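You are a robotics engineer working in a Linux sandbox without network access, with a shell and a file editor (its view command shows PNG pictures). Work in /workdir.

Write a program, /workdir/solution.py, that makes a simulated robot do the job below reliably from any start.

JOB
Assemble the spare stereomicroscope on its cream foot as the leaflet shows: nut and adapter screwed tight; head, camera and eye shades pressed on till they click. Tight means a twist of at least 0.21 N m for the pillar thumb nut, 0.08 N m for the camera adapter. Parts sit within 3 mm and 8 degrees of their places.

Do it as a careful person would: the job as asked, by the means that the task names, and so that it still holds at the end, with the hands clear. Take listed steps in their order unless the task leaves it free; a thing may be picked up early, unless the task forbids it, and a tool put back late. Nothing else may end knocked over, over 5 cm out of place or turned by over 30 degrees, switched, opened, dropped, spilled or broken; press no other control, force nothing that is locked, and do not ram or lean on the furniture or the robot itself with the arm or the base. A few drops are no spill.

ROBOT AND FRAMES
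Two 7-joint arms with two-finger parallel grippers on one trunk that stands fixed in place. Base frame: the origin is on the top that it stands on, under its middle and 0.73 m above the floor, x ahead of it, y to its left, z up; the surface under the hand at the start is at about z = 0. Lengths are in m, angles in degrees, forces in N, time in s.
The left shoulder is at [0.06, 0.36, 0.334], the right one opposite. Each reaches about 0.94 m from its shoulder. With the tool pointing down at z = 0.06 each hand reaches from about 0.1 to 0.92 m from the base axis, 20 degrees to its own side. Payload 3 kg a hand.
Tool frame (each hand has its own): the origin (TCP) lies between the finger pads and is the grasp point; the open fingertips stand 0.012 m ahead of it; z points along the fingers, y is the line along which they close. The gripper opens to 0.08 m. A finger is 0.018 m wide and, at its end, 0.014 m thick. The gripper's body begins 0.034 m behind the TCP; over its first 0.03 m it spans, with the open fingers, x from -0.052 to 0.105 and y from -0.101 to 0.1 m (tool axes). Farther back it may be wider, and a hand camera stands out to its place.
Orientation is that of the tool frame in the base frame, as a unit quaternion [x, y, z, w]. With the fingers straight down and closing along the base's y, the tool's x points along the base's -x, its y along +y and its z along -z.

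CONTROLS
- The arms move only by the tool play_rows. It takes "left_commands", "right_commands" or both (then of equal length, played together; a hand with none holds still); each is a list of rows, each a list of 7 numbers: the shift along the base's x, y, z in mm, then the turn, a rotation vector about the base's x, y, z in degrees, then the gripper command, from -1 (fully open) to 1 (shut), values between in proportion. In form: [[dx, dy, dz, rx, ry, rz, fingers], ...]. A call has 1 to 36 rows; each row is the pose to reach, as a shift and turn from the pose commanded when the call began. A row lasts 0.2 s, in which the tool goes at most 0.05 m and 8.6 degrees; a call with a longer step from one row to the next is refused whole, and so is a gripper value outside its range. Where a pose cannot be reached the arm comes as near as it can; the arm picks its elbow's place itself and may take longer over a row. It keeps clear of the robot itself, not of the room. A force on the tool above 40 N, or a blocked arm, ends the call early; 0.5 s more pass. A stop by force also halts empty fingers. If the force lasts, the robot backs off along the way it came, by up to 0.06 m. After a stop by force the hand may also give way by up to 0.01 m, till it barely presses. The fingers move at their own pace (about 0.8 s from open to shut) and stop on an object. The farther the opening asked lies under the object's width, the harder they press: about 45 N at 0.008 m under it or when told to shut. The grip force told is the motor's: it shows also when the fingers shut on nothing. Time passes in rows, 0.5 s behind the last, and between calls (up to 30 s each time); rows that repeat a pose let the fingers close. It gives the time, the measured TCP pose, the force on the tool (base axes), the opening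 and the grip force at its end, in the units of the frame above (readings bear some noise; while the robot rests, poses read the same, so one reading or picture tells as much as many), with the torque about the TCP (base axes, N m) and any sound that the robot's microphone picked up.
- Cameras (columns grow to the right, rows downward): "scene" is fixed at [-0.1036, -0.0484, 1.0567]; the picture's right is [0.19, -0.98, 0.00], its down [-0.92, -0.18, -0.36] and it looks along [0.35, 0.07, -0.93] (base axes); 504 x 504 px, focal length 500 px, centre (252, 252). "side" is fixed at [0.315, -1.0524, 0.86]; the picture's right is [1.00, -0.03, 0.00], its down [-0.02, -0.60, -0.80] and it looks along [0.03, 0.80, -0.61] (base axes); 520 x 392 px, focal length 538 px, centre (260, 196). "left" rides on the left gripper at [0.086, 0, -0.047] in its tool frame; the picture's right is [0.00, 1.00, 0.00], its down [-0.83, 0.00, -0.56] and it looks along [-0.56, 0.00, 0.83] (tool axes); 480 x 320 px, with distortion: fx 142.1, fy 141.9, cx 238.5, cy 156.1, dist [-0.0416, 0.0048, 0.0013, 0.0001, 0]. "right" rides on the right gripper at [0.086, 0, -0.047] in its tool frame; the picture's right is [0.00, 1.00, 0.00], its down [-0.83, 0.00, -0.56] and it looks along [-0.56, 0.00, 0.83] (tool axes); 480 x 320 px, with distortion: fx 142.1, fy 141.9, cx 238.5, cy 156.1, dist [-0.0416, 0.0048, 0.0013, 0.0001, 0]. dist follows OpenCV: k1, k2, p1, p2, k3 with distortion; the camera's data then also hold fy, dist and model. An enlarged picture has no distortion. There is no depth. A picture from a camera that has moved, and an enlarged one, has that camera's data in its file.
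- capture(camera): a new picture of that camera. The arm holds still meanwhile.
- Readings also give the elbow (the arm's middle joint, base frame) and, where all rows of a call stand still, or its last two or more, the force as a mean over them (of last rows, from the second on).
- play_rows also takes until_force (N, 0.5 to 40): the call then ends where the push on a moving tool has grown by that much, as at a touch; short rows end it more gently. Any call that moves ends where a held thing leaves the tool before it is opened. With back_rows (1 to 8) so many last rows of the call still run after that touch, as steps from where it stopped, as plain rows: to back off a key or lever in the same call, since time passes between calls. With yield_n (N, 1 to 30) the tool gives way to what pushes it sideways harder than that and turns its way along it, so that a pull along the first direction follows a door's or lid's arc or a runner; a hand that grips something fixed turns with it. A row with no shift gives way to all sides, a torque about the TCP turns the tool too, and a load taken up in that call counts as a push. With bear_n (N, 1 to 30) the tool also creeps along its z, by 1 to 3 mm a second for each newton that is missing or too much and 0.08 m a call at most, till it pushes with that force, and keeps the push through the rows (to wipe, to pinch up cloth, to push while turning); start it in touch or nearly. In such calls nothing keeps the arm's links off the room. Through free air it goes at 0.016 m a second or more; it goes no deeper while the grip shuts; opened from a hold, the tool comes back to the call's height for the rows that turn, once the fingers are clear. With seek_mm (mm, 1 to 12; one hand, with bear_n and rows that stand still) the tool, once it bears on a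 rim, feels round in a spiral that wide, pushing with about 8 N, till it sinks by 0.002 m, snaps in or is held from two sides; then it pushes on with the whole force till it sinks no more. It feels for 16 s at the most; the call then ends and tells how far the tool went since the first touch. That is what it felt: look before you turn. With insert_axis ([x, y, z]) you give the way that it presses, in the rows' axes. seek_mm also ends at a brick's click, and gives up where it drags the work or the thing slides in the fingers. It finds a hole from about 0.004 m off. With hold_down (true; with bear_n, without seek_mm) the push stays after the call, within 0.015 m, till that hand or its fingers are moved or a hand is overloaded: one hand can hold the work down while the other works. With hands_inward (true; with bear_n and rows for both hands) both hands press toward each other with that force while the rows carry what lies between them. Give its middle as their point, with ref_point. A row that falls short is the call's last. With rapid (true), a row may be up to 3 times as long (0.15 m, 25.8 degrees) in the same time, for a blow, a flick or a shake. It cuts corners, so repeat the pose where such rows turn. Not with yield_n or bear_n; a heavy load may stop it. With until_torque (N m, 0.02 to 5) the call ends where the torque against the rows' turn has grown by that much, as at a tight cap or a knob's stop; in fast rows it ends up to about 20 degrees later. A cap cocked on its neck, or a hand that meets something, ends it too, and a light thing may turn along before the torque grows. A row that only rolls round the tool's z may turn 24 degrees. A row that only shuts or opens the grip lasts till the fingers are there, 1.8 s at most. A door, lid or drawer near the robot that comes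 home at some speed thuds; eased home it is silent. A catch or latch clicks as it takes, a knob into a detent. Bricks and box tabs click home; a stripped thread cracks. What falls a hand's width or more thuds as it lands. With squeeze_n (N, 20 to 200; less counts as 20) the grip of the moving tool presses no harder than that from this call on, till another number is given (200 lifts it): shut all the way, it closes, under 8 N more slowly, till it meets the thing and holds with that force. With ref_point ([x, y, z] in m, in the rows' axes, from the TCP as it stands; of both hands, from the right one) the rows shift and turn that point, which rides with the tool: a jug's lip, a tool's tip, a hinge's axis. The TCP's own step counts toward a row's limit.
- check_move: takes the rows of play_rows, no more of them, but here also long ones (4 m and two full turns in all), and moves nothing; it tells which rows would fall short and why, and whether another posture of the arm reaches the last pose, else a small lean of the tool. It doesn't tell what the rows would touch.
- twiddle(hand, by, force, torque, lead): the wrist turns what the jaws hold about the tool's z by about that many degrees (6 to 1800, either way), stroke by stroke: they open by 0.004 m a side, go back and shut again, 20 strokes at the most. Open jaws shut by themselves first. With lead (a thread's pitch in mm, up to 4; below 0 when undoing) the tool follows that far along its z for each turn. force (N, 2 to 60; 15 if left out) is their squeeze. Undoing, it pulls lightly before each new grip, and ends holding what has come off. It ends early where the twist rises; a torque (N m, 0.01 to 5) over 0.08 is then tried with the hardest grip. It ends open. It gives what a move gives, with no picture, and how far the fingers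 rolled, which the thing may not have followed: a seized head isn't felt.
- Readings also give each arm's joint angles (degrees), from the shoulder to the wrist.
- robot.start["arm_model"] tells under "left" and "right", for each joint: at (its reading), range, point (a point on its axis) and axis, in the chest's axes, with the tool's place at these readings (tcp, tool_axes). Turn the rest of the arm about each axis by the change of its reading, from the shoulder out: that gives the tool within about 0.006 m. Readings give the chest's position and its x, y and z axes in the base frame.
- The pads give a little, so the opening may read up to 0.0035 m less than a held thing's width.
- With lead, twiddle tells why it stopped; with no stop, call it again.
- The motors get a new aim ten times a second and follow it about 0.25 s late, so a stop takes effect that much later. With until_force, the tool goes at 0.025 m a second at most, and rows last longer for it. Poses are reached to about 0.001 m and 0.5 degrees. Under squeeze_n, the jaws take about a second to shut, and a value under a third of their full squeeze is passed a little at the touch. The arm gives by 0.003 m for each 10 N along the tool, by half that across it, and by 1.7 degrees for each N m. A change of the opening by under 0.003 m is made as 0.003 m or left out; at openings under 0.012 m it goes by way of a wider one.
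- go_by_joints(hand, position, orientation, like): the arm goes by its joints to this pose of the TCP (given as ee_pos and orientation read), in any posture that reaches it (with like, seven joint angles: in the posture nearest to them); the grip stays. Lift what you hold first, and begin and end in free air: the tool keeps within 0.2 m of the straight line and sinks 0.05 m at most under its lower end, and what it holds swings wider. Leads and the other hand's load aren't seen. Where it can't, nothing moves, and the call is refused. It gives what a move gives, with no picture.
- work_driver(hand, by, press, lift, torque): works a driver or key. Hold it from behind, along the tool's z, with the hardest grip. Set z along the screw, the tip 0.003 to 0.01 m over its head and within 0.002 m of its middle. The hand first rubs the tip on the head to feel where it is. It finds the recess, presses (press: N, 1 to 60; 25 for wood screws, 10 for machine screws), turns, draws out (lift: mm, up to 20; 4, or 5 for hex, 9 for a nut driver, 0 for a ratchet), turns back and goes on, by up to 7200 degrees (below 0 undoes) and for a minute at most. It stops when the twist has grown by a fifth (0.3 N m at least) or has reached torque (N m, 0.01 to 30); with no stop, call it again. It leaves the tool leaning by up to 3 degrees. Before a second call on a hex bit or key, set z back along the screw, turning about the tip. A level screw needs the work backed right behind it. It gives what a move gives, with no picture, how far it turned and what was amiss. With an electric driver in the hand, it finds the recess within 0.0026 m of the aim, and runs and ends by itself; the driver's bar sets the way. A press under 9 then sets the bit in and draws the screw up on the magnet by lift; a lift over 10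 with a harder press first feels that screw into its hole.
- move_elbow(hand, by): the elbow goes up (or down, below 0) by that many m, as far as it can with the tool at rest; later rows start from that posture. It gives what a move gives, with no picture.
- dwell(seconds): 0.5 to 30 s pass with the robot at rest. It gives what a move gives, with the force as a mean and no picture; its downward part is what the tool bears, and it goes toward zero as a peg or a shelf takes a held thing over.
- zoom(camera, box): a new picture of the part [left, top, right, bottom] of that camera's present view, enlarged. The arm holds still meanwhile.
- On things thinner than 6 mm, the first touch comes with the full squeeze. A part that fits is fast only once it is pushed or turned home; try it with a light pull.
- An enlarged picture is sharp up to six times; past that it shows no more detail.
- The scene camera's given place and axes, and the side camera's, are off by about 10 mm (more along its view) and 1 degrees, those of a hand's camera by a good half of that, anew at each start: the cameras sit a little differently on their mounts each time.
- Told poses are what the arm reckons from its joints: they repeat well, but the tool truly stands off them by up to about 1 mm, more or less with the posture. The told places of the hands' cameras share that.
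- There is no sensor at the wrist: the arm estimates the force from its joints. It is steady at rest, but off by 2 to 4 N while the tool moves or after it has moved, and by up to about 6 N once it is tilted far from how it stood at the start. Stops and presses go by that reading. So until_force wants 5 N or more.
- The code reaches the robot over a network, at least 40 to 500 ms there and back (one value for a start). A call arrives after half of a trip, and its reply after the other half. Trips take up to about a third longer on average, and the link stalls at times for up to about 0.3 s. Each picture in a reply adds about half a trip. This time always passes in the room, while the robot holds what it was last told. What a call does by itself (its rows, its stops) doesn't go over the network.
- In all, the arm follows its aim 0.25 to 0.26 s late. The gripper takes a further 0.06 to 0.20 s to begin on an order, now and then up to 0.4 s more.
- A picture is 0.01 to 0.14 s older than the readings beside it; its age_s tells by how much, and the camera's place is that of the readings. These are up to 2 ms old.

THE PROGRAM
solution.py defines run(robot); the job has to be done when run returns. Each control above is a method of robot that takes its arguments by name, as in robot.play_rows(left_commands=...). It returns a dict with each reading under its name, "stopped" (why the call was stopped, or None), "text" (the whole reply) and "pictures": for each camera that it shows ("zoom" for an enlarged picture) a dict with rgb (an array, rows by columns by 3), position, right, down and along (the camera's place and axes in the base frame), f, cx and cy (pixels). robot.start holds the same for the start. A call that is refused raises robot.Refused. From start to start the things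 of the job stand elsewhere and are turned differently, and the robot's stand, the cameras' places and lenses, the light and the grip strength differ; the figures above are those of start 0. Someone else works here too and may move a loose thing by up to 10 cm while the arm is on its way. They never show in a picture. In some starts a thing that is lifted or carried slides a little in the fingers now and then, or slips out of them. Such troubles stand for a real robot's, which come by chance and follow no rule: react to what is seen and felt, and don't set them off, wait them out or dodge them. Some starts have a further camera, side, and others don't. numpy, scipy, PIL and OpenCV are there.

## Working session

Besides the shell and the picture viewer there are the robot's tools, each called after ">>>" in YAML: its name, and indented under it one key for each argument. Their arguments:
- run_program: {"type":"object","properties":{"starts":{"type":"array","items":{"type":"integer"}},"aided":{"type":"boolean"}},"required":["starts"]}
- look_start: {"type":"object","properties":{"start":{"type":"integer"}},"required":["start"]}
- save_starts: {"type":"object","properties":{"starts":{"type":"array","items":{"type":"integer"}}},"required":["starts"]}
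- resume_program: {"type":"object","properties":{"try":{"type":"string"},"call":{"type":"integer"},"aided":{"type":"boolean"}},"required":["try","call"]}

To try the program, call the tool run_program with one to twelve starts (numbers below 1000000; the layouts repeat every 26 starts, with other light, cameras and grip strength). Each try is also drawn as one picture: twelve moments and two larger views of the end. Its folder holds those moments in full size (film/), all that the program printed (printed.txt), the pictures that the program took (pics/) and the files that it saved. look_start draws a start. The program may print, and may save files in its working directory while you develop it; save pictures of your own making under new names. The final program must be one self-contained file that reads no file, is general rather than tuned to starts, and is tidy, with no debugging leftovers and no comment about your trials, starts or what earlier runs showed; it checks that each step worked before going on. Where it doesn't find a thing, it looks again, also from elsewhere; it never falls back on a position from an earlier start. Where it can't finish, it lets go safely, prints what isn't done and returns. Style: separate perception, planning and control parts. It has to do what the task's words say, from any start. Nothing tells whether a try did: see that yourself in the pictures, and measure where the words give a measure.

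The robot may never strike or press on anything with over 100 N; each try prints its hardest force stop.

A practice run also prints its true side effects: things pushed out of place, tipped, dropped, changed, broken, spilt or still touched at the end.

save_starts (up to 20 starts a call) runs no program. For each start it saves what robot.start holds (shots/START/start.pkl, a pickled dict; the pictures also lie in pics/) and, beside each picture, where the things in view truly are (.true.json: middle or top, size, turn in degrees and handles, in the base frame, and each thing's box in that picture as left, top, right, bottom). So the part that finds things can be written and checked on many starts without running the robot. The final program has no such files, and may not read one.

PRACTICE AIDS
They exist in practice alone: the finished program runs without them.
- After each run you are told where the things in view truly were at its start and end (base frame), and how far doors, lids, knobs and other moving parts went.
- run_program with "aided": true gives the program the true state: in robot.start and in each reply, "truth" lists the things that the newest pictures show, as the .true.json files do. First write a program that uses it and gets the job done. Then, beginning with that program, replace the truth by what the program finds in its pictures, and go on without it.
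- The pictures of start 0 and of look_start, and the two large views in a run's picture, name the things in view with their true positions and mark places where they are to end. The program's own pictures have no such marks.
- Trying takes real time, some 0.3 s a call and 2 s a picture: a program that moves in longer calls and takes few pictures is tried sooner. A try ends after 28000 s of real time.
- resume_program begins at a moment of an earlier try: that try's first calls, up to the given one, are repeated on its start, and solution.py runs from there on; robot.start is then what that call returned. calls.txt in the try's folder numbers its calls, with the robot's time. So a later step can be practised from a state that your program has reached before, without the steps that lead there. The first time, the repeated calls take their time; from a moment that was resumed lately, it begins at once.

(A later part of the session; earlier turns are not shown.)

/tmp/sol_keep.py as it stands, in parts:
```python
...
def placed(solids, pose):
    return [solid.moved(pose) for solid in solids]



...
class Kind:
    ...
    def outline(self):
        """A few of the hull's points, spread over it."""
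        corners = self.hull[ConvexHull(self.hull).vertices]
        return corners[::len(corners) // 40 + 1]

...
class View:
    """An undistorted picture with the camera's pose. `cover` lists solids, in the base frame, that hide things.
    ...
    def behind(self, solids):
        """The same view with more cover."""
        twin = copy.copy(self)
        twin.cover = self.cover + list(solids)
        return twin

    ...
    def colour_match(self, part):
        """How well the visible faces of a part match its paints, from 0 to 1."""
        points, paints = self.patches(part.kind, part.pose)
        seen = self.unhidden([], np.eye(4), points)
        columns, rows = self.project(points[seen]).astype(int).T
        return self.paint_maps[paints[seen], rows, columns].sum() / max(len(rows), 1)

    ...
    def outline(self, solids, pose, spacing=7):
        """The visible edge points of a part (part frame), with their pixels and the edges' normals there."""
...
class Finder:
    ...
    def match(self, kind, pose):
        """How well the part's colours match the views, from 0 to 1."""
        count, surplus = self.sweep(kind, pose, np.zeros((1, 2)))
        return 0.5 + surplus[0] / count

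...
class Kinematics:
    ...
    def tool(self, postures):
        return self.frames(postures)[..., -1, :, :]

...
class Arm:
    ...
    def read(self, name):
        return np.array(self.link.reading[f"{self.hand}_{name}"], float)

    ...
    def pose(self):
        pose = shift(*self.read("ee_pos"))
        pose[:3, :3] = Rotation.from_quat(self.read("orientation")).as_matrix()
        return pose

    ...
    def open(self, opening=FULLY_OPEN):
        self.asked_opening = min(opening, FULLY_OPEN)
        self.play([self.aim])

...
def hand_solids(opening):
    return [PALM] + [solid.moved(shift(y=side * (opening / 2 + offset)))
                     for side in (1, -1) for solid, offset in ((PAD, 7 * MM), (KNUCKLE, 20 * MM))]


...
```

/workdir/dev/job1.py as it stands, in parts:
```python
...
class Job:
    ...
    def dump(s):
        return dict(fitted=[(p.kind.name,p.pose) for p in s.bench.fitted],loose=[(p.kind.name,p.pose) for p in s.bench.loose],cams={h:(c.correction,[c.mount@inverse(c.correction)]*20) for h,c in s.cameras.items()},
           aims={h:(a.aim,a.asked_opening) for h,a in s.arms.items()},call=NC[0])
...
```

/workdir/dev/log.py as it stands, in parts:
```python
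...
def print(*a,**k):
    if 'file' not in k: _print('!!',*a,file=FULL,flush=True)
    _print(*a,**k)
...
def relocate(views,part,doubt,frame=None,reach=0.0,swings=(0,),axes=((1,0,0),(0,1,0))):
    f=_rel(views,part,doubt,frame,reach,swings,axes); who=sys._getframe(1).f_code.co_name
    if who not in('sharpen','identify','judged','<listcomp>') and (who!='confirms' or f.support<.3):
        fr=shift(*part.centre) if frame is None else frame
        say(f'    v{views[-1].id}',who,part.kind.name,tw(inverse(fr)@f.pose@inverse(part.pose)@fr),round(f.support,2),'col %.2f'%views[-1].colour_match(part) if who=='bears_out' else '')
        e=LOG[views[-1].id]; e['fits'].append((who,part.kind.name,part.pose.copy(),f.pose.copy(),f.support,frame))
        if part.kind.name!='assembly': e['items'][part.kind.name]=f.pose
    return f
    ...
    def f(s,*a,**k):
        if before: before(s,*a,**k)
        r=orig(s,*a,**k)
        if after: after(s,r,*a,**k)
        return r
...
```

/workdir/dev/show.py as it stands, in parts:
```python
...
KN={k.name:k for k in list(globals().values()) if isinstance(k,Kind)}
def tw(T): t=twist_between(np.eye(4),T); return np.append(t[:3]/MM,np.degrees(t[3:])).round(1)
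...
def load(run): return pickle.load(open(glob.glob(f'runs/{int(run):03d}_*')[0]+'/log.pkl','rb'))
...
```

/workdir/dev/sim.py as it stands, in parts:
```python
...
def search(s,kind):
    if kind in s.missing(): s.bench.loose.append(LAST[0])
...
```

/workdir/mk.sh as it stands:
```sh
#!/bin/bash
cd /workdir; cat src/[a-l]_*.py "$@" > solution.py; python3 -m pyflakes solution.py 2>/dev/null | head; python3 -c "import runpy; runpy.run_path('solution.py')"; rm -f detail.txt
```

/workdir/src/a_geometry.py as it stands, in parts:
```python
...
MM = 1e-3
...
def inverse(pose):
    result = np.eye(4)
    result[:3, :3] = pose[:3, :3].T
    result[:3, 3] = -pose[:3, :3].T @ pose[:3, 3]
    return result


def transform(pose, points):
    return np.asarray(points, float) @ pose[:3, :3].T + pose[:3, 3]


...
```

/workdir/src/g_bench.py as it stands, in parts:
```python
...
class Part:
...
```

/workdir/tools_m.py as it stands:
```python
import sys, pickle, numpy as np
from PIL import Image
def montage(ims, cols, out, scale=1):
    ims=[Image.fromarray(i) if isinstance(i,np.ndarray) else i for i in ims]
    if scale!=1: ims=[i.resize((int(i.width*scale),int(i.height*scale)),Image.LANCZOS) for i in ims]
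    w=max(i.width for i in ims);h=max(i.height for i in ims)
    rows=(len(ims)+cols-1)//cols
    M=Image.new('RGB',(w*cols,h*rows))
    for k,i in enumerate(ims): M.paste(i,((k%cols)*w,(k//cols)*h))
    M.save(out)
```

```bash
cd /workdir && sed -n '1,304p' src/c_vision.py
```

```text
# ======================================================================================
# Perception: fitting solids to the edges in a picture
# ======================================================================================

def camera_pose(picture):
    pose = shift(*picture["position"])
    pose[:3, :3] = Rotation.from_matrix(np.array([picture["right"], picture["down"], picture["along"]]).T).as_matrix()
    return pose


def lookup(image, pixels):
    """Interpolates an image at an array of (column, row) places; 0 outside it."""
    grid = np.asarray(pixels, np.float32).reshape(len(pixels), -1, 2) - 0.5
    return cv2.remap(image, grid, None, cv2.INTER_LINEAR).reshape(np.shape(pixels)[:-1] + image.shape[2:])


class View:
    """An undistorted picture with the camera's pose. `cover` lists solids, in the base frame, that hide things.

    A stitched picture may have gaps: its "known" mask tells which pixels hold something.
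    """
    DIRECTIONS = 8

    def __init__(self, picture, pose, cover=(), wood=None):
        self.pose, self.cover, self.wood = pose, list(cover), wood
        self.focal, self.centre = picture["f"], np.array([picture["cx"], picture["cy"]])
        self.rgb = cv2.GaussianBlur(picture["rgb"].astype(np.float32), (0, 0), 0.8)
        self.size = np.array(self.rgb.shape[1::-1])
        known = picture.get("known", np.ones(self.rgb.shape[:2], np.uint8))
        self.known = cv2.erode(known, np.ones((9, 9), np.uint8), borderValue=0) > 0
        self.slopes = [cv2.Sobel(self.rgb, -1, *order, scale=1 / 8) * self.known[..., None] for order in ((1, 0), (0, 1))]
        grain = np.median(np.sqrt((self.slopes[0] ** 2 + self.slopes[1] ** 2).sum(axis=2))[self.known])
        self.faint = 1.5 * grain + 1.0
        self.edge_maps = {}

    @property
    def eye(self):
        return self.pose[:3, 3]

    def behind(self, solids):
        """The same view with more cover."""
        twin = copy.copy(self)
        twin.cover = self.cover + list(solids)
        return twin

    def project(self, points):
        local = transform(inverse(self.pose), points)
        return self.centre + self.focal * local[..., :2] / np.maximum(local[..., 2:], 1e-3)

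    def shows(self, pixels):
        places = np.clip(pixels, 0, self.size - 1).astype(int)
        return self.known[places[..., 1], places[..., 0]]

    def on_level(self, pixels, height=0.0):
        """Where the rays through these pixels meet a level plane."""
        flat = (np.asarray(pixels, float) - self.centre) / self.focal
        rays = np.concatenate([flat, np.ones_like(flat[..., :1])], axis=-1) @ self.pose[:3, :3].T
        return self.eye + rays * (height - self.eye[2]) / np.minimum(rays[..., 2:], -1e-3)

    def pixel_size(self, point):
        return transform(inverse(self.pose), point)[2] / self.focal

    def clarity(self, slope):
        """From 0 for no edge to 1 for a plain one."""
        return slope ** 2 / (slope ** 2 + self.faint ** 2)

    def edge_map(self, spread):
        """For each direction, how plain an edge that runs across it is within `spread` pixels of each pixel."""
        if spread not in self.edge_maps:
            across, down = self.slopes
            xx, xy, yy = ((a * b).sum(axis=2) for a, b in ((across, across), (across, down), (down, down)))
            xx, xy, yy = (cv2.GaussianBlur(term, (0, 0), 0.8) for term in (xx, xy, yy))
            slope = np.sqrt(np.hypot(xx - yy, 2 * xy))
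            plain = self.clarity(slope / 2) * (slope >= 0.6 * cv2.dilate(slope, np.ones((5, 5), np.uint8)))
            doubled = np.arctan2(2 * xy, xx - yy)
            disc = cv2.getStructuringElement(cv2.MORPH_ELLIPSE, (2 * spread + 1,) * 2)
            maps = [plain * np.maximum(np.cos(doubled - 2 * np.pi * k / self.DIRECTIONS), 0) ** 3
                    for k in range(self.DIRECTIONS)]
            self.edge_maps[spread] = np.array([cv2.GaussianBlur(cv2.dilate(m, disc), (0, 0), spread / 2 + 0.5)
                                               for m in maps])
        return self.edge_maps[spread]

    def colouring(self, paints):
        """For each of the paints, how well each pixel matches it, from 0 to 1."""
        red, green, blue = np.moveaxis(np.log(self.rgb + 8) - self.wood, -1, 0)
        level = (red + green + blue) / 3
        return np.array([np.clip(np.minimum(level - least, greatest - level) / 0.3 + 0.5, 0, 1)
                         / (1 + (np.hypot(red - green - redness, blue - green - blueness) / stray) ** 4)
                         for redness, blueness, stray, least, greatest in paints.values()], np.float32)

    @cached_property
    def foreground(self):
        """How unlike both the wood and the mat each pixel is. Where those two meet counts as ground."""
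        grounds = self.colouring(GROUNDS)
        seam = np.minimum(*(cv2.dilate(ground, np.ones((7, 7), np.uint8)) for ground in grounds[:2]))
        return 1 - np.maximum(grounds.max(axis=0), seam)

    @cached_property
    def paint_maps(self):
        return self.colouring(PAINTS) * self.foreground

    def open_pixels(self):
        """Which pixels hold something other than the cover."""
        mask = self.known.astype(np.uint8)
        for solid in self.cover:
            corners = solid.corners(10 * MM)
            corners[:, 2] = np.minimum(corners[:, 2], self.eye[2] - 0.02)
            cv2.fillConvexPoly(mask, cv2.convexHull(self.project(corners).astype(np.int32)), 0)
        return mask > 0

    def patches(self, kind, pose):
        """Points on the faces that a part turns to the camera (base frame), and their paints."""
        points, paints = kind.skin
        points = transform(pose, points)
        order = np.argsort(np.linalg.norm(points - self.eye, axis=1))
        cell = 1.9 * kind.grain / self.pixel_size(transform(pose, kind.centre))
        nearest = order[np.unique(self.project(points[order]) // cell @ (1, 1000), return_index=True)[1]]
        return points[nearest], paints[nearest]

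    def colour_match(self, part):
        """How well the visible faces of a part match its paints, from 0 to 1."""
        points, paints = self.patches(part.kind, part.pose)
        seen = self.unhidden([], np.eye(4), points)
        columns, rows = self.project(points[seen]).astype(int).T
        return self.paint_maps[paints[seen], rows, columns].sum() / max(len(rows), 1)

    def unhidden(self, solids, pose, points):
        """Which of a part's points (part frame) are in the picture and not hidden."""
        seen = self.shows(self.project(transform(pose, points)))
        eye = transform(inverse(pose), self.eye)
        for solid in list(solids) + placed(self.cover, inverse(pose)):
            seen[seen] = ~solid.hides(points[seen], eye)
        return seen

    def outline(self, solids, pose, spacing=7):
        """The visible edge points of a part (part frame), with their pixels and the edges' normals there."""
        eye = transform(inverse(pose), self.eye)
        step = spacing * self.pixel_size(transform(pose @ solids[0].at, (0, 0, solids[0].top)))
        points, tangents = (np.concatenate(group) for group in zip(*(s.edges(eye, abs(step)) for s in solids)))
        seen = self.unhidden(solids, pose, points)
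        points, tangents = points[seen], tangents[seen]
        pixels = self.project(transform(pose, points))
        along = unit(self.project(transform(pose, points + 0.1 * MM * tangents)) - pixels)
        return points, pixels, along[:, ::-1] * (1, -1)

    def nearest_edges(self, pixels, normals, reach):
        """How far along each normal the likeliest edge lies, and how plain it is."""
        offsets = np.arange(-reach - 1, reach + 1.1, 0.5)
        tangents = normals[:, ::-1] * (1, -1)
        probes = (pixels[:, None, None] + offsets[:, None, None] * normals[:, None, None]
                  + np.array([-2, 0, 2])[:, None] * tangents[:, None, None])
        across, down = (lookup(slope, probes).mean(axis=2) for slope in self.slopes)
        slope, sideways = (np.linalg.norm(across * v[:, None, :1] + down * v[:, None, 1:], axis=2)
                           for v in (normals, tangents))
        before, middle, after = slope[:, :-2], slope[:, 1:-1], slope[:, 2:]
        plain = self.clarity(np.maximum(middle - 1.5 * sideways[:, 1:-1], 0)) * ((middle > before) & (middle >= after))
        pick = np.arange(len(pixels)), (plain * middle ** 0.3 * np.exp(-(offsets[1:-1] / reach) ** 2)).argmax(axis=1)
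        bend = np.minimum(before[pick] - 2 * middle[pick] + after[pick], -1e-6)
        return offsets[1:-1][pick[1]] + np.clip(0.25 * (before[pick] - after[pick]) / bend, -0.5, 0.5), plain[pick]


def camera_matrix(picture):
    return np.array([[picture["f"], 0, picture["cx"] - 0.5], [0, picture["f"], picture["cy"] - 0.5], [0, 0, 1]])


def stitched(pictures, low, high):
    """Joins pictures taken from one place into one that looks straight down, a pixel to each mm of the table."""
    x, y, z = pictures[0]["position"]
    size = tuple(int(side / MM) for side in np.subtract(high, low)[::-1])
    whole = dict(position=(x, y, z), right=(0, -1, 0), down=(-1, 0, 0), along=(0, 0, -1),
                 f=z / MM, cx=(high[1] - y) / MM, cy=(high[0] - x) / MM)
    rays = camera_pose(whole)[:3, :3] @ np.linalg.inv(camera_matrix(whole))
    total = np.zeros(size[::-1] + (4,), np.float32)
    for picture in pictures:
        rgb = picture["rgb"].astype(np.float32)
        weight = np.outer(*(np.hanning(side) + 0.01 for side in rgb.shape[:2])).astype(np.float32)[..., None]
        warp = camera_matrix(picture) @ camera_pose(picture)[:3, :3].T @ rays
        total += cv2.warpPerspective(np.dstack([rgb * weight, weight]), warp, size,
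                                     flags=cv2.INTER_LINEAR | cv2.WARP_INVERSE_MAP)
    weight = total[..., 3:]
    return dict(whole, rgb=(total[..., :3] / np.maximum(weight, 1e-6)).astype(np.uint8),
                known=(weight[..., 0] > 5e-5).astype(np.uint8))


@dataclass
class Fit:
    pose: np.ndarray
    support: float = 0.0                # the share of the visible edges that the pictures bear out
    information: np.ndarray = None      # inverse covariance of a shift (m) and turn (radians) in the part frame
    count: int = 0                      # of the points tried on those edges

    @property
    def evidence(self):
        """Rates fits of different shapes: an edge that is seen counts far more than one that is not."""
        return self.count * (self.support - 0.2)


def nudged(pose, twist):
    return pose @ shift(*twist[:3]) @ turn(*np.degrees(twist[3:]))


def twist_between(start, end):
    change = inverse(start) @ end
    return np.append(change[:3, 3], np.radians(rotation_between(np.eye(4), change)))


def search(view, solids, poses, reach, axes=((1, 0, 0), (0, 1, 0))):
    """The pose that best lines up with the edges, among these poses shifted by up to `reach` along two axes."""
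    best = Fit(poses[0], -1.0)
    for pose in poses:
        points, pixels, normals = view.outline(solids, pose, spacing=10)
        if len(points) < 8:
            continue
        every = len(points) // 160 + 1
        points, pixels, normals = transform(pose, points[::every]), pixels[::every], normals[::every]
        pixel = view.pixel_size(points.mean(axis=0))
        spread = int(np.clip(reach / pixel / 30, 1, 4))
        count = int(min(reach / pixel / spread / 1.5, 30)) + 1
        steps = np.linspace(-reach, reach, 2 * count + 1)
        shifts = np.stack(np.meshgrid(steps, steps), axis=-1).reshape(-1, 2)
        flow = np.array([view.project(points + MM * np.array(axis)) - pixels for axis in axes]) / MM
        places = (pixels + (shifts @ flow.reshape(2, -1)).reshape(len(shifts), -1, 2)).astype(int)
        places = np.clip(places, 0, view.size - 1)
        bins = np.round(np.arctan2(normals[:, 1], normals[:, 0]) / np.pi * View.DIRECTIONS).astype(int)
        scores = view.edge_map(spread)[bins % View.DIRECTIONS, places[..., 1], places[..., 0]].mean(axis=1)
        if scores.max() > best.support:
            best = Fit(shift(*shifts[scores.argmax()] @ np.array(axes)) @ pose, float(scores.max()))
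    return best


def refine(views, solids, pose, doubt, prior=None, reaches=(5, 4, 3, 2, 1.5, 1.5)):
    """Pulls a part's edges onto those in the views.

    `doubt` tells how far the pose may differ from `prior`: along the part's axes in mm, about them in degrees.
    """
    prior = pose if prior is None else prior
    stiffness = np.diag(1 / np.append(np.multiply(doubt[:3], MM), np.radians(doubt[3:])) ** 2)
    fit = Fit(pose, 0.0, stiffness)
    for reach in reaches:
        rows, misses, plain = [], [], []
        for view in views:
            points, pixels, normals = view.outline(solids, fit.pose)
            if len(points) < 8:
                continue
            offsets, clarity = view.nearest_edges(pixels, normals, reach)
            flow = np.array([view.project(transform(fit.pose, points + 0.1 * MM * axis)) - pixels for axis in np.eye(3)])
            lever = np.einsum("anp,np->na", flow, normals) / (0.1 * MM)
            rows.append(np.hstack([lever, np.cross(points, lever)]))
            misses.append(offsets)
            plain.append(clarity)
        if not rows:
            return Fit(fit.pose, 0.0, stiffness)
        rows, misses, plain = np.concatenate(rows), np.concatenate(misses), np.concatenate(plain)
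        step, pull = np.zeros(6), stiffness @ twist_between(fit.pose, prior)
        for _ in range(4):
            weights = 0.5 * plain / (1 + ((misses - rows @ step) / (0.35 * reach)) ** 2) ** 2
            information = (rows.T * weights) @ rows
            step = np.linalg.solve(information + stiffness, (rows.T * weights) @ misses + pull)
        support = float(np.mean(plain * (np.abs(misses - rows @ step) < 1.0)))
        fit = Fit(nudged(fit.pose, step), support, information, len(misses))
    return fit


def relocate(views, part, doubt, frame=None, reach=0.0, swings=(0,), axes=((1, 0, 0), (0, 1, 0))):
    """Finds a part near where it was thought to be. Its freedom is told along and about the axes of `frame`:
    `doubt` as for refine, and a search by `reach` along two axes and by `swings` about the third."""
    frame = shift(*part.centre) if frame is None else frame
    relative = inverse(frame) @ part.pose
    solids, start = placed(part.kind.solids, relative), frame
    if reach:
        poses = [frame @ turn(*swing * np.cross(*axes)) for swing in swings]
        start = search(views[-1], solids, poses, reach, np.array(axes) @ frame[:3, :3].T).pose
    fit = refine(views, solids, start, doubt)
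    return replace(fit, pose=fit.pose @ relative)


def convincing(support, colour_match):
    return (support - 0.2) * (colour_match + 0.15) > 0.04


def identify(views, kind, spot, reach):
    """The pose of a part that rests or leans on the table, on any of its sides, within reach of a spot; or None.
    Views from postures far apart agree only roughly, so each may place the part for itself."""
    def judged(pose):
        pose = shift(z=-transform(pose, kind.hull)[:, 2].min()) @ pose
        fits = [relocate([view], Part(kind, pose), (3, 3, 0.2, 0.1, 0.1, 4), None, 5 * MM) for view in views]
        matches = [view.colour_match(Part(kind, fit.pose)) for fit, view in zip(fits, views)]
        return (np.dot([fit.evidence for fit in fits], matches),
                nudged(pose, np.median([twist_between(pose, fit.pose) for fit in fits], axis=0)),
                convincing(np.mean([fit.support for fit in fits]) - 0.05, np.mean(matches)))

    options = []
    for rest in kind.rests:
        period = kind.period if abs(rest[2, 2]) > 0.99 else 360
        poses = [shift(*spot) @ turn(z=angle) @ rest for angle in np.arange(0, period or 1, 10)]
        for view, sector in itertools.product(views[:2], np.array_split(poses, len(poses) // 13 + 1)):
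            options.append(judged(search(view, kind.solids, sector, reach).pose))
    resting = leaning = max(options, key=lambda option: option[0])
    for step in (10, 7, 4, 2):
        pivot = shift(*transform(leaning[1], kind.centre))
        tilts = [pivot @ turn(step * np.cos(angle), step * np.sin(angle)) @ inverse(pivot) for angle in np.arange(6) * np.pi / 3]
        leaning = max([leaning] + [judged(tilt @ leaning[1]) for tilt in tilts], key=lambda option: option[0])
    _, pose, sure = leaning if leaning[0] > 1.25 * resting[0] else resting
    return pose if sure else None
```

```bash
cd /workdir && export OMP_NUM_THREADS=1 OPENBLAS_NUM_THREADS=1 && ./mk.sh && cat dev/show.py && cat > dev/loads.py <<'E'
# collects all in-hand views of the logged runs
exec(open('/workdir/dev/show.py').read().split("if __name__")[0])
import glob,re
out=[]
for d in sorted(glob.glob('runs/04[01257-9]_*')+glob.glob('runs/0[5-9]*')+glob.glob('runs/03[6-9]_*')):
    try: L=pickle.load(open(d+'/log.pkl','rb')); txt=open(d+'/detail.txt').read().split('\n')
    except Exception: continue
    op={}; cur=None; hold=0
    for l in txt:
        if l.startswith('    closed'): cur=float(l.split()[2])*MM; hold+=1
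        m=re.match(r'\s+v(\d+) find_load',l)
        if m: op[int(m[1])]=cur,hold
    for i,e in enumerate(L):
        F=[f for f in e['fits'] if f[0]=='find_load']
        if len(F)==2 and i in op and op[i][0]:
            out.append(dict(name=f'{d[5:]} v{i}',hold=(d,op[i][1]),jpg=cv2.imencode('.jpg',cv2.imdecode(e['jpg'],1),[1,97])[1],f=e['f'],cx=e['cx'],cy=e['cy'],pose=e['pose'],wood=e['wood'],kind=F[0][1],prior=F[0][2],tool=F[0][5],steady=F[0][3:5],slid=F[1][3:5],opening=op[i][0]))
pickle.dump(out,open('dev/loads.pkl','wb')); print(len(out))
E
python3 dev/loads.py
```

```text
import sys,os,pickle,glob; sys.path.insert(0,'/workdir'); os.chdir('/workdir')
from tools_m import montage, Image
for f in sorted(glob.glob('src/[a-l]_*.py')): exec(open(f).read())
np.set_printoptions(suppress=True,linewidth=220,precision=2)
KN={k.name:k for k in list(globals().values()) if isinstance(k,Kind)}
def tw(T): t=twist_between(np.eye(4),T); return np.append(t[:3]/MM,np.degrees(t[3:])).round(1)
def overlay(e,scale=1,gain=1.3,label=True):
    v=View(e,e['pose']); im=cv2.resize(np.clip(255*(e['rgb']/255*gain)**.75,0,255).astype('u1'),None,fx=scale,fy=scale,interpolation=cv2.INTER_CUBIC)
    parts=[Part(KN[n],p) for n,p in dict(e['items']).items()]
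    for p in parts:
        v.cover=[s for o in parts if o is not p for s in o.solids]
        for u,w in (v.outline(p.kind.solids,p.pose,9)[1].reshape(-1,2)*scale).astype(int): im[w:w+2,u:u+2]=(255,0,0)
    if label: cv2.putText(im,e['tag'],(4,14),0,.5,(255,255,0),1)
    return im
def load(run): return pickle.load(open(glob.glob(f'runs/{int(run):03d}_*')[0]+'/log.pkl','rb'))
if __name__=='__main__' and len(sys.argv)>2:
    L=load(sys.argv[1]); tags=sys.argv[2].split(',')
    sel=[dict(e,tag=f"{i} {e['tag']}") for i,e in enumerate(L) if e['tag'] in tags or tags==['all'] or str(i) in tags]
    sel=eval('sel['+(sys.argv[3] if len(sys.argv)>3 else ':')+']'); cols=int(sys.argv[4]) if len(sys.argv)>4 else 4; sc=float(sys.argv[5]) if len(sys.argv)>5 else 1
    print(len(L),len(sel)); montage([overlay(e,sc) for e in sel[:24]],cols,'m.png')
841
```

```bash
cd /workdir && export OMP_NUM_THREADS=1 OPENBLAS_NUM_THREADS=1 && cat > dev/t_ld.py <<'E'
__name__='x'; exec(open('/workdir/dev/show.py').read())
E=pickle.load(open('dev/loads.pkl','rb'))
def mk(e):
    e=dict(e,rgb=cv2.imdecode(e['jpg'],1)); v=View(e,e['pose'],wood=e['wood'])
    return e,v.behind(placed(hand_solids(e['opening']),e['tool']))
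def rel(e,p): return tw(inverse(e['tool'])@p@inverse(e['prior'])@e['tool'])
def draw(e,v,poses,scale=1):
    im=np.clip(255*(e['rgb']/255*1.3)**.65,0,255).astype('u1'); im=cv2.resize(im,None,fx=scale,fy=scale)
    for p,c in zip(poses,((255,0,0),(0,255,0),(0,128,255))):
        for u,w in (v.outline(KN[e['kind']].solids,p,9)[1].reshape(-1,2)*scale).astype(int): im[w:w+2,u:u+2]=c
    cv2.putText(im,e['name'],(4,14),0,.5,(255,255,0),1); return im
def get(n): return next(e for e in E if e['name']==n)
E
cat > dev/t_x.py <<'E'
exec(open('dev/t_ld.py').read())
ims=[]
for n in ('047_start32 v40','047_start32 v45','047_start32 v50','045_start36 v47','045_start36 v48','047_start56 v87'):
    e,v=mk(get(n)); k=KN[e['kind']]
    print(n,rel(e,e['slid'][0]),[round(float(v.colour_match(Part(k,p))),2) for p in (e['steady'][0],e['slid'][0])],round(e['steady'][1],2),round(e['slid'][1],2))
    ims.append(draw(e,v,[e['steady'][0],e['slid'][0]]))
montage(ims,3,'m.png')
E
python3 dev/t_x.py
```

```text
047_start32 v40 [ 1.2 -0.6  4.7  0.  -0.4  0. ] [0.97, 0.98] 0.22 0.59
047_start32 v45 [ 1.4  0.5  3.5 -0.   0.9  0.1] [0.56, 0.6] 0.18 0.42
047_start32 v50 [ 7.6  0.3 11.5 -0.   6.9  0. ] [0.98, 0.64] 0.16 0.29
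045_start36 v47 [-1.1 -0.4 -1.  -0.   0.1 -0. ] [0.92, 0.96] 0.17 0.43
045_start36 v48 [-0.3 -0.1  0.3  0.1  0.3  0. ] [0.96, 0.96] 0.52 0.56
047_start56 v87 [ 7.4 -0.  -1.5  0.   1.4 -0. ] [0.95, 0.91] 0.52 0.65
```

View /workdir/m.png

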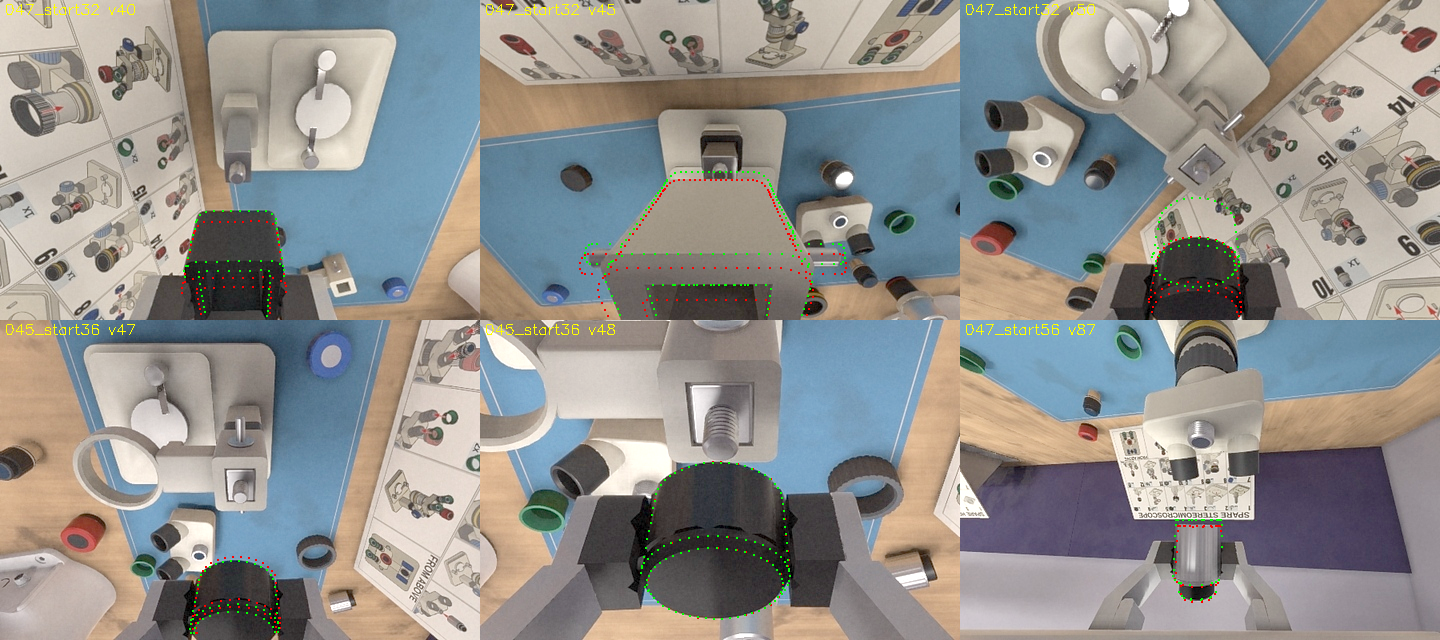

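```bash
cd /workdir && cat > dev/t_h.py <<'E'
import glob,re,collections,numpy as np
S=collections.defaultdict(list); O=collections.defaultdict(list)
for f in sorted(glob.glob('runs/04[01257-9]_*/detail.txt')+glob.glob('runs/0[5-9]*/detail.txt')):
    step=None; last=None; taken=False
    for l in open(f):
        if l.startswith('== step'): step=' '.join(l.split()[3:l.split().index('call')]); last=None
        if l.startswith('  pick') or 'set down' in l or 'screw' in l[:8] or 'steady' in l[:9]: 
            last=None; taken=False
        if l.startswith('    closed'): taken=True
        m=re.match(r'\s+feel \d+ 7 (\w+) \[(.*?)\]',l)
        if m and taken:
            v=np.array(m[2].split(),float)
            if last is None: S[step].append(None)
            S[step][-1]=last=(v[2],m[1],f[5:-11])
        if 'ON SEAT' in l: O[step].append(np.array(re.search(r'\[(.*)\]',l)[1].split(),float))
for k,v in S.items():
    h=np.sort([x[0] for x in v]); print(f'{k:18}',len(v),h[:4],np.median(h),h[-3:],[x for x in v if x[1]=='free'][:3])
for k in ('pillar thumb nut','camera adapter'):
    A=np.array(O[k]); print(k,np.sort(np.hypot(A[:,0],A[:,1]))[-5:].round(1),np.sort(np.hypot(A[:,3],A[:,4]))[-5:].round(1),np.sort(A[:,2])[-8:])
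E
python3 dev/t_h.py; sed -n '1,200p' src/c_wsurvey.py
```

```text
stage disc         21 [-0.6 -0.1 -0.1  0.1] 1.0 [1.8 1.9 2.2] []
stage clip         43 [-2.3 -1.9 -1.7 -1. ] -0.1 [0.6 0.8 0.9] []
stop collar        23 [27.5 27.6 27.6 27.6] 28.2 [29.  29.1 56.6] [(np.float64(28.6), 'free', '040_start4'), (np.float64(27.6), 'free', '041_start1'), (np.float64(28.2), 'free', '041_start3')]
focus arm          21 [-0.5 -0.5 -0.4 -0.3] -0.2 [0.4 0.9 4.2] []
pillar thumb nut   21 [-1.5  8.2  8.3  8.5] 8.7 [9.1 9.3 9.5] []
focus wheel        40 [-4.4 -3.1 -3.  -3. ] -1.1 [0.1 0.2 1.4] [(np.float64(-1.8), 'free', '042_start12'), (np.float64(-1.6), 'free', '042_start7'), (np.float64(-2.4), 'free', '045_start33')]
light ring         20 [-0.8 -0.7 -0.7 -0.6] -0.3 [0.2 0.2 0.3] []
zoom objective     20 [-1.6 -1.1 -0.9 -0.8] -0.3 [0.6 1.1 1.2] []
zoom ring          20 [-0.8 -0.8 -0.8 -0.7] -0.4 [0.2 0.6 0.6] []
binocular head     19 [0.1 0.6 0.7 0.8] 1.0 [1.4 1.5 1.5] []
camera adapter     19 [1.3 1.6 1.7 1.7] 2.7 [3.9 4.8 4.8] []
camera             19 [5.3 5.4 5.5 5.6] 6.1 [7.1 7.1 7.2] []
eyepiece           36 [-0.5 -0.5 -0.3 -0.3] 0.2 [1.  1.3 1.4] []
eye shade          34 [1.3 1.3 1.4 1.5] 2.1500000000000004 [2.6 2.7 2.8] []
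pillar thumb nut [1.7 1.7 1.8 1.8 2.8] [1.3 1.3 1.3 1.4 1.6] [10.  10.1 10.1 10.1 10.2 11.2 13.3 13.7]
camera adapter [1.6 1.7 1.7 1.7 1.8] [1.3 1.3 1.6 1.8 1.9] [4.2 4.2 4.4 4.5 4.6 4.7 5.  5.6]

# ======================================================================================
# Perception: finding things in pictures that look down on the bench
# ======================================================================================

def wood_tone(picture):
    """The logarithms of the usual red, green and blue of the bench's wood."""
    tones = np.log(picture["rgb"][picture["known"] > 0] + 8.0)
    return np.median(tones[tones[:, 0] - tones[:, 2] > 0.45], axis=0).astype(np.float32)


def bench_top(views):
    """The lowest and the highest corner of the wooden top, as far as the views show it."""
    spots = []
    for view in views:
        wood = cv2.erode(((view.colouring(GROUNDS)[0] > 0.7) & view.known).astype(np.uint8), np.ones((7, 7), np.uint8))
        spots.append(view.on_level(np.argwhere(wood)[:, ::-1])[:, :2])
    return np.percentile(np.concatenate(spots), (0.2, 99.8), axis=0) + [[-4 * MM], [4 * MM]]


class Finder:
    """Finds parts by their colours and then by their edges. What has been found covers its share of the views."""
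    STRICT, LENIENT, LEAST_MERIT = 0.56, 0.44, 0.22

    def __init__(self, views, known, top):
        self.views = [view.behind(()) for view in views if view.paint_maps.size]
        self.free, self.least_match = [], self.STRICT
        for view in self.views:
            spots = view.on_level(np.indices(view.size).T)[..., :2]
            self.free.append(((spots > top[0]) & (spots < top[1])).all(axis=2))
        self.note(known)

    def note(self, parts):
        self.maps = []
        for view, free in zip(self.views, self.free):
            view.cover = view.cover + [solid for part in parts for solid in part.solids]
            free &= view.open_pixels()
            self.maps.append(np.pad(np.where(free, view.paint_maps - 0.5, 0), ((0, 0), (1, 1), (1, 1))))

    def sweep(self, kind, pose, shifts):
        """The number of a part's patches in the views and, for each shift of it, their surplus of matches."""
        surplus, count = np.zeros(len(shifts)), 1
        for view, maps in zip(self.views, self.maps):
            middle = view.project(transform(pose, kind.centre))
            if (np.abs(middle - view.size / 2) - view.size / 2).max() > (kind.radius + shifts.max()) / MM:
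                continue
            points, paints = view.patches(kind, pose)
            pixels = view.project(points)
            flow = np.array([view.project(points + MM * axis) - pixels for axis in np.eye(3)[:2]]) / MM
            places = (pixels + 1 + (shifts @ flow.reshape(2, -1)).reshape(len(shifts), -1, 2)).astype(int)
            places = np.clip(places, 0, view.size + 1)
            surplus += maps[paints, places[..., 1], places[..., 0]].sum(axis=1)
            count += np.count_nonzero(view.shows(pixels))
        return count, surplus

    def match(self, kind, pose):
        """How well the part's colours match the views, from 0 to 1."""
        count, surplus = self.sweep(kind, pose, np.zeros((1, 2)))
        return 0.5 + surplus[0] / count

    def in_sight(self, part):
        """Whether one of the views shows most of the place where a part was."""
        for view, free in zip(self.views, self.free):
            pixels = view.project(view.patches(part.kind, part.pose)[0])
            columns, rows = np.clip(pixels, 0, view.size - 1).astype(int).T
            if free[rows, columns].mean() > 0.8:
                return True
        return False

    def confirms(self, part):
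        fit = relocate(self.views, part, (3, 3, 0.3, 0.1, 0.1, 3))
        return self.match(part.kind, fit.pose) > self.LENIENT and fit.support > self.LEAST_MERIT

    def scan(self, kind, poses, reach, step):
        """The pose that matches best, among these shifted over the table by up to `reach`."""
        steps = np.arange(-int(reach / step), int(reach / step) + 1) * step
        shifts = np.stack(np.meshgrid(steps, steps), axis=-1).reshape(-1, 2)
        surplus = np.array([self.sweep(kind, pose, shifts)[1] for pose in poses])
        index, best = np.unravel_index(surplus.argmax(), surplus.shape)
        return shift(*shifts[best]) @ poses[index]

    def sharpen(self, kind, rest, pose, step, turning):
        """Improves a rough pose by colours and then by edges. The merit is the product of match and support."""
        if self.match(kind, pose) < self.least_match - 0.05:
            return 0.0, pose
        while step > 2.5 * MM:
            step /= 2
            swings = np.arange(-2, 3) * np.degrees(step / kind.radius) if turning else (0,)
            upright = pose @ inverse(rest)
            pose = self.scan(kind, [upright @ turn(z=angle) @ rest for angle in swings], 2.1 * step, step)
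        if self.match(kind, pose) < self.least_match:
            return 0.0, pose
        fit = relocate(self.views, Part(kind, pose), (5, 5, 0.3, 0.1, 0.1, 5))
        return fit.support * self.match(kind, fit.pose), fit.pose

    def locate(self, kind, rest, spot, reach, turns=None):
        """The merit and the pose of the likeliest fit near a spot. Each quarter of a turn gets its own chance."""
        step = np.clip(kind.radius / 6, 4 * MM, 20 * MM)
        if turns is None:
            period = kind.period if abs(rest[2, 2]) > 0.99 else 360
            turns = np.arange(0, period or 1, np.degrees(2 * step / kind.radius))
        rough = [self.scan(kind, [shift(*spot) @ turn(z=angle) @ rest for angle in quarter], reach, step)
                 for quarter in np.array_split(turns, int(np.ptp(turns) // 90) + 1)]
        best = max(self.match(kind, pose) for pose in rough)
        return max((self.sharpen(kind, rest, pose, step, len(turns) > 1)
                    for pose in rough if self.match(kind, pose) > best - 0.08), key=lambda fit: fit[0])

    def blobs(self):
        """The patches of foreground over the bench that nothing covers yet, those seen most steeply first."""
        found, square = [], np.ones((7, 7), np.uint8)
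        for view, free in zip(self.views, self.free):
            mask = cv2.erode(np.uint8(free), square) * (view.foreground > 0.5)
            mask = cv2.morphologyEx(mask, cv2.MORPH_OPEN, square[:4, :4])
            count, labels, sizes, _ = cv2.connectedComponentsWithStats(mask)
            for label in 1 + np.flatnonzero(sizes[1:, cv2.CC_STAT_AREA] > 110):
                middle, radius = cv2.minEnclosingCircle(cv2.findNonZero(np.uint8(labels == label)))
                spot = view.on_level(middle, 0.02)[:2]
                if radius < 180:
                    found.append((np.linalg.norm(spot - view.eye[:2]), spot, radius * MM))
        return [(spot, radius) for _, spot, radius in sorted(found, key=lambda blob: blob[0])]

    def leftovers(self, kind):
        """The places of the unexplained blobs that are about as large as a part, the nearest in size first."""
        spots = []
        for spot, radius in sorted(self.blobs(), key=lambda blob: abs(blob[1] - kind.radius)):
            if 0.4 < radius / kind.radius < 1.8 and all(np.linalg.norm(spot - other) > 0.03 for other in spots):
                spots.append(spot)
        return spots

    def candidates(self, kinds, spot, radius, any_rest):
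        """Each kind of part that could make a blob, with its merit."""
        for kind in dict.fromkeys(kinds):
            if radius > 0.45 * kind.radius:
                for rest in kind.rests if any_rest else [kind.usual_rest]:
                    merit, pose = self.locate(kind, rest, spot, abs(radius - 0.8 * kind.radius) + 0.008)
                    if merit > self.LEAST_MERIT:
                        yield merit, Part(kind, pose)

    def gather(self, kinds, any_rest=False):
        """As many as can be found of these parts: the plain ones first, then what fits the blobs left over."""
        kinds, found = list(kinds), []
        for self.least_match in (self.STRICT, self.LENIENT):
            tried, before = [], -1
            while kinds and len(found) > before:
                candidates, before = [], len(found)
                for spot, radius in self.blobs():
                    if all(np.linalg.norm(spot - other) > 0.018 or abs(radius - size) > 0.012 for other, size in tried):
                        tried.append((spot, radius))
                        candidates += self.candidates(kinds, spot, radius, any_rest)
                for _, part in sorted(candidates, key=lambda candidate: -candidate[0]):
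                    if part.kind in kinds and not any(part.overlaps(other) for other in found):
                        kinds.remove(part.kind)
                        found.append(part)
                self.note(found[before:])
        return found
```

```bash
cd /workdir && export OMP_NUM_THREADS=1 OPENBLAS_NUM_THREADS=1 && cat > dev/t_x.py <<'E'
exec(open('dev/t_ld.py').read())
import time
half=int(sys.argv[1]); first={}; out=[]
for e in E: first.setdefault(e['hold'],inverse(e['tool'])@e['prior'])
for i,e0 in enumerate(E):
    if i%2!=half: continue
    e,v=mk(e0); k=KN[e['kind']]; tool=e['tool']; G=Part(k,tool@first[e['hold']])
    AX=((0,0,1),(1,0,0)); D=(3,.7,3,.5,6,.5)
    F=[relocate([v],Part(k,e['prior']),(.5,.7,.5,.3,.7,.3),tool),relocate([v],G,D,tool),relocate([v],G,D,tool,.005,range(-6,7,6),AX),relocate([v],G,D,tool,.012,range(-24,25,6),AX)]
    out.append((i,[(f.pose,f.support,float(v.colour_match(Part(k,f.pose))),tw(inverse(tool)@f.pose@inverse(G.pose)@tool),f.count) for f in F]))
pickle.dump(out,open(f'/tmp/ld{half}.pkl','wb'))
E
time (python3 dev/t_x.py 0 & python3 dev/t_x.py 1; wait)
```

```text
real	1m31.436s
user	2m55.251s
sys	0m2.356s
```

```bash
cd /workdir && export OMP_NUM_THREADS=1 OPENBLAS_NUM_THREADS=1 && cat > dev/t_y.py <<'E'
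exec(open('dev/t_ld.py').read())
R=dict(pickle.load(open('/tmp/ld0.pkl','rb'))+pickle.load(open('/tmp/ld1.pkl','rb'))); n=0
for i in sorted(R):
    e=E[i]; F=R[i]; old=e['slid'] if e['slid'][1]>e['steady'][1]+.05 else e['steady']
    m=[s+.6*c-(0 if j==0 else .04+.006*np.hypot(t[0],t[2])) for j,(p,s,c,t,_) in enumerate(F)]; b=int(np.argmax(m))
    k=KN[e['kind']]; d=np.linalg.norm(transform(F[b][0],k.centre)-transform(old[0],k.centre))*1e3
    if d>1.8: n+=1; print(e['name'],e['kind'][:10],f'd={d:.1f}','pick',b,' | '.join(f'{s:.2f} {c:.2f} {t[0]:.1f},{t[2]:.1f},{t[4]:.0f}' for p,s,c,t,_ in F),f'old {old[1]:.2f}')
print(n,len(R))
E
python3 dev/t_y.py | cut -c1-200
```

```text
036_start2 v65 light ring d=1.9 pick 0 0.43 0.86 0.3,0.2,-0 | 0.44 0.83 1.1,-1.1,-2 | 0.44 0.83 1.1,-1.1,-2 | 0.44 0.83 1.1,-1.1,-2 old 0.48
036_start2 v66 light ring d=2.8 pick 3 0.34 0.85 1.4,-1.5,-2 | 0.42 0.90 -0.2,0.9,0 | 0.42 0.90 -0.2,0.9,0 | 0.42 0.90 -0.2,0.9,0 old 0.38
036_start3 v47 pillar thu d=3.4 pick 2 0.12 0.94 -0.0,-0.1,0 | 0.17 0.94 -0.3,-0.1,-4 | 0.37 0.98 -3.8,1.5,5 | 0.09 0.97 -11.9,10.8,23 old 0.12
041_start1 v22 stage disc d=3.8 pick 1 0.34 0.89 0.3,0.3,-0 | 0.63 0.86 0.1,1.2,-2 | 0.55 0.85 2.0,-0.3,-1 | 0.54 0.85 2.8,-1.0,-1 old 0.57
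041_start3 v47 pillar thu d=3.1 pick 2 0.32 0.97 0.4,0.6,-0 | 0.42 0.97 0.8,0.5,-1 | 0.46 0.98 3.2,-1.4,-3 | 0.26 0.80 3.7,11.1,-22 old 0.33
041_start6 v42 focus arm d=3.6 pick 2 0.30 0.86 0.0,0.2,-0 | 0.33 0.87 -0.4,1.0,0 | 0.41 0.79 2.8,-2.0,-0 | 0.40 0.79 2.8,-2.0,-0 old 0.38
042_start11 v55 pillar thu d=2.7 pick 2 0.34 0.97 0.0,0.0,-0 | 0.34 0.97 0.5,-0.3,-0 | 0.41 0.96 2.3,-1.8,-2 | 0.22 0.79 5.6,8.1,-21 old 0.34
042_start11 v93 camera ada d=2.2 pick 1 0.74 0.46 1.0,1.0,8 | 0.78 0.51 -0.2,-0.4,-1 | 0.75 0.43 1.5,0.7,8 | 0.75 0.43 1.5,0.7,8 old 0.74
042_start7 v38 stage clip d=3.1 pick 2 0.50 0.99 -0.4,-0.8,-0 | 0.52 0.98 -0.6,-0.9,-2 | 0.57 0.99 -1.6,-0.4,-7 | 0.54 0.99 -4.3,1.4,-7 old 0.50
042_start8 v42 focus arm d=5.6 pick 1 0.28 0.69 0.1,0.1,-0 | 0.41 0.69 -0.8,1.9,1 | 0.39 0.69 2.9,-2.6,-0 | 0.39 0.69 2.9,-2.6,-0 old 0.39
045_start33 v36 stage clip d=8.7 pick 1 0.48 0.89 -0.2,-0.1,0 | 0.70 0.86 -1.7,0.9,-1 | 0.70 0.85 -1.9,1.0,-1 | 0.63 0.92 -5.1,2.7,-19 old 0.63
045_start33 v57 focus arm d=3.9 pick 1 0.24 0.61 0.3,0.2,0 | 0.35 0.58 -0.2,1.7,0 | 0.35 0.48 2.4,3.1,4 | 0.36 0.48 2.4,3.1,4 old 0.36
045_start35 v27 stage clip d=2.0 pick 2 0.26 0.83 -0.2,-0.3,0 | 0.34 0.85 -0.5,-0.4,-1 | 0.36 0.84 -0.5,0.5,-6 | 0.30 0.80 -9.8,7.2,-8 old 0.27
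045_start35 v50 focus arm d=4.9 pick 2 0.24 0.69 0.1,0.1,-0 | 0.37 0.65 -0.7,1.8,1 | 0.38 0.64 -0.5,1.5,1 | 0.34 0.63 1.5,-2.7,-1 old 0.34
045_start35 v92 camera ada d=2.9 pick 0 0.65 0.74 -0.1,-0.2,-0 | 0.64 0.70 1.0,-0.8,-0 | 0.72 0.71 2.5,-1.6,-0 | 0.71 0.70 2.5,-1.5,-0 old 0.72
047_start27 v84 camera ada d=2.5 pick 0 0.58 0.86 -0.0,0.0,-0 | 0.59 0.87 -0.3,0.1,-0 | 0.58 0.81 1.8,0.6,7 | 0.65 0.81 1.9,0.3,6 old 0.65
047_start27 v85 camera ada d=2.2 pick 1 0.61 0.92 1.8,0.3,6 | 0.67 0.96 0.1,-0.1,-0 | 0.64 0.95 1.4,0.5,6 | 0.63 0.95 1.4,0.5,6 old 0.62
047_start31 v117 eye shade d=3.1 pick 0 0.47 0.93 0.1,0.0,0 | 0.53 0.90 1.8,-1.0,0 | 0.52 0.86 2.7,-1.5,0 | 0.52 0.87 2.8,-1.5,0 old 0.54
047_start32 v46 focus arm d=4.9 pick 1 0.22 0.45 1.5,3.5,1 | 0.58 0.49 0.3,1.0,-2 | 0.34 0.43 0.6,-2.1,-0 | 0.34 0.43 0.6,-2.1,-0 old 0.28
047_start32 v50 pillar thu d=14.8 pick 1 0.15 0.98 -0.2,-0.2,-0 | 0.37 0.97 -0.2,-0.7,1 | 0.30 0.97 1.0,-1.4,-7 | 0.29 0.65 7.6,11.5,7 old 0.29
047_start32 v51 pillar thu d=18.2 pick 1 0.17 0.65 7.5,11.6,7 | 0.30 0.98 0.9,-1.6,-4 | 0.30 0.98 1.4,-1.6,-7 | 0.24 0.98 -12.8,11.8,18 old 0.23
047_start56 v87 camera ada d=6.3 pick 2 0.51 0.95 0.2,0.4,0 | 0.77 0.96 1.4,0.2,-0 | 0.77 0.97 1.5,0.2,-0 | 0.65 0.91 7.4,-1.5,1 old 0.65
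047_start56 v88 camera ada d=5.6 pick 1 0.68 0.99 6.6,-2.1,1 | 0.78 0.98 1.6,-0.0,-0 | 0.60 0.98 2.7,1.7,-0 | 0.60 0.98 2.7,1.7,-0 old 0.67
23 841
```

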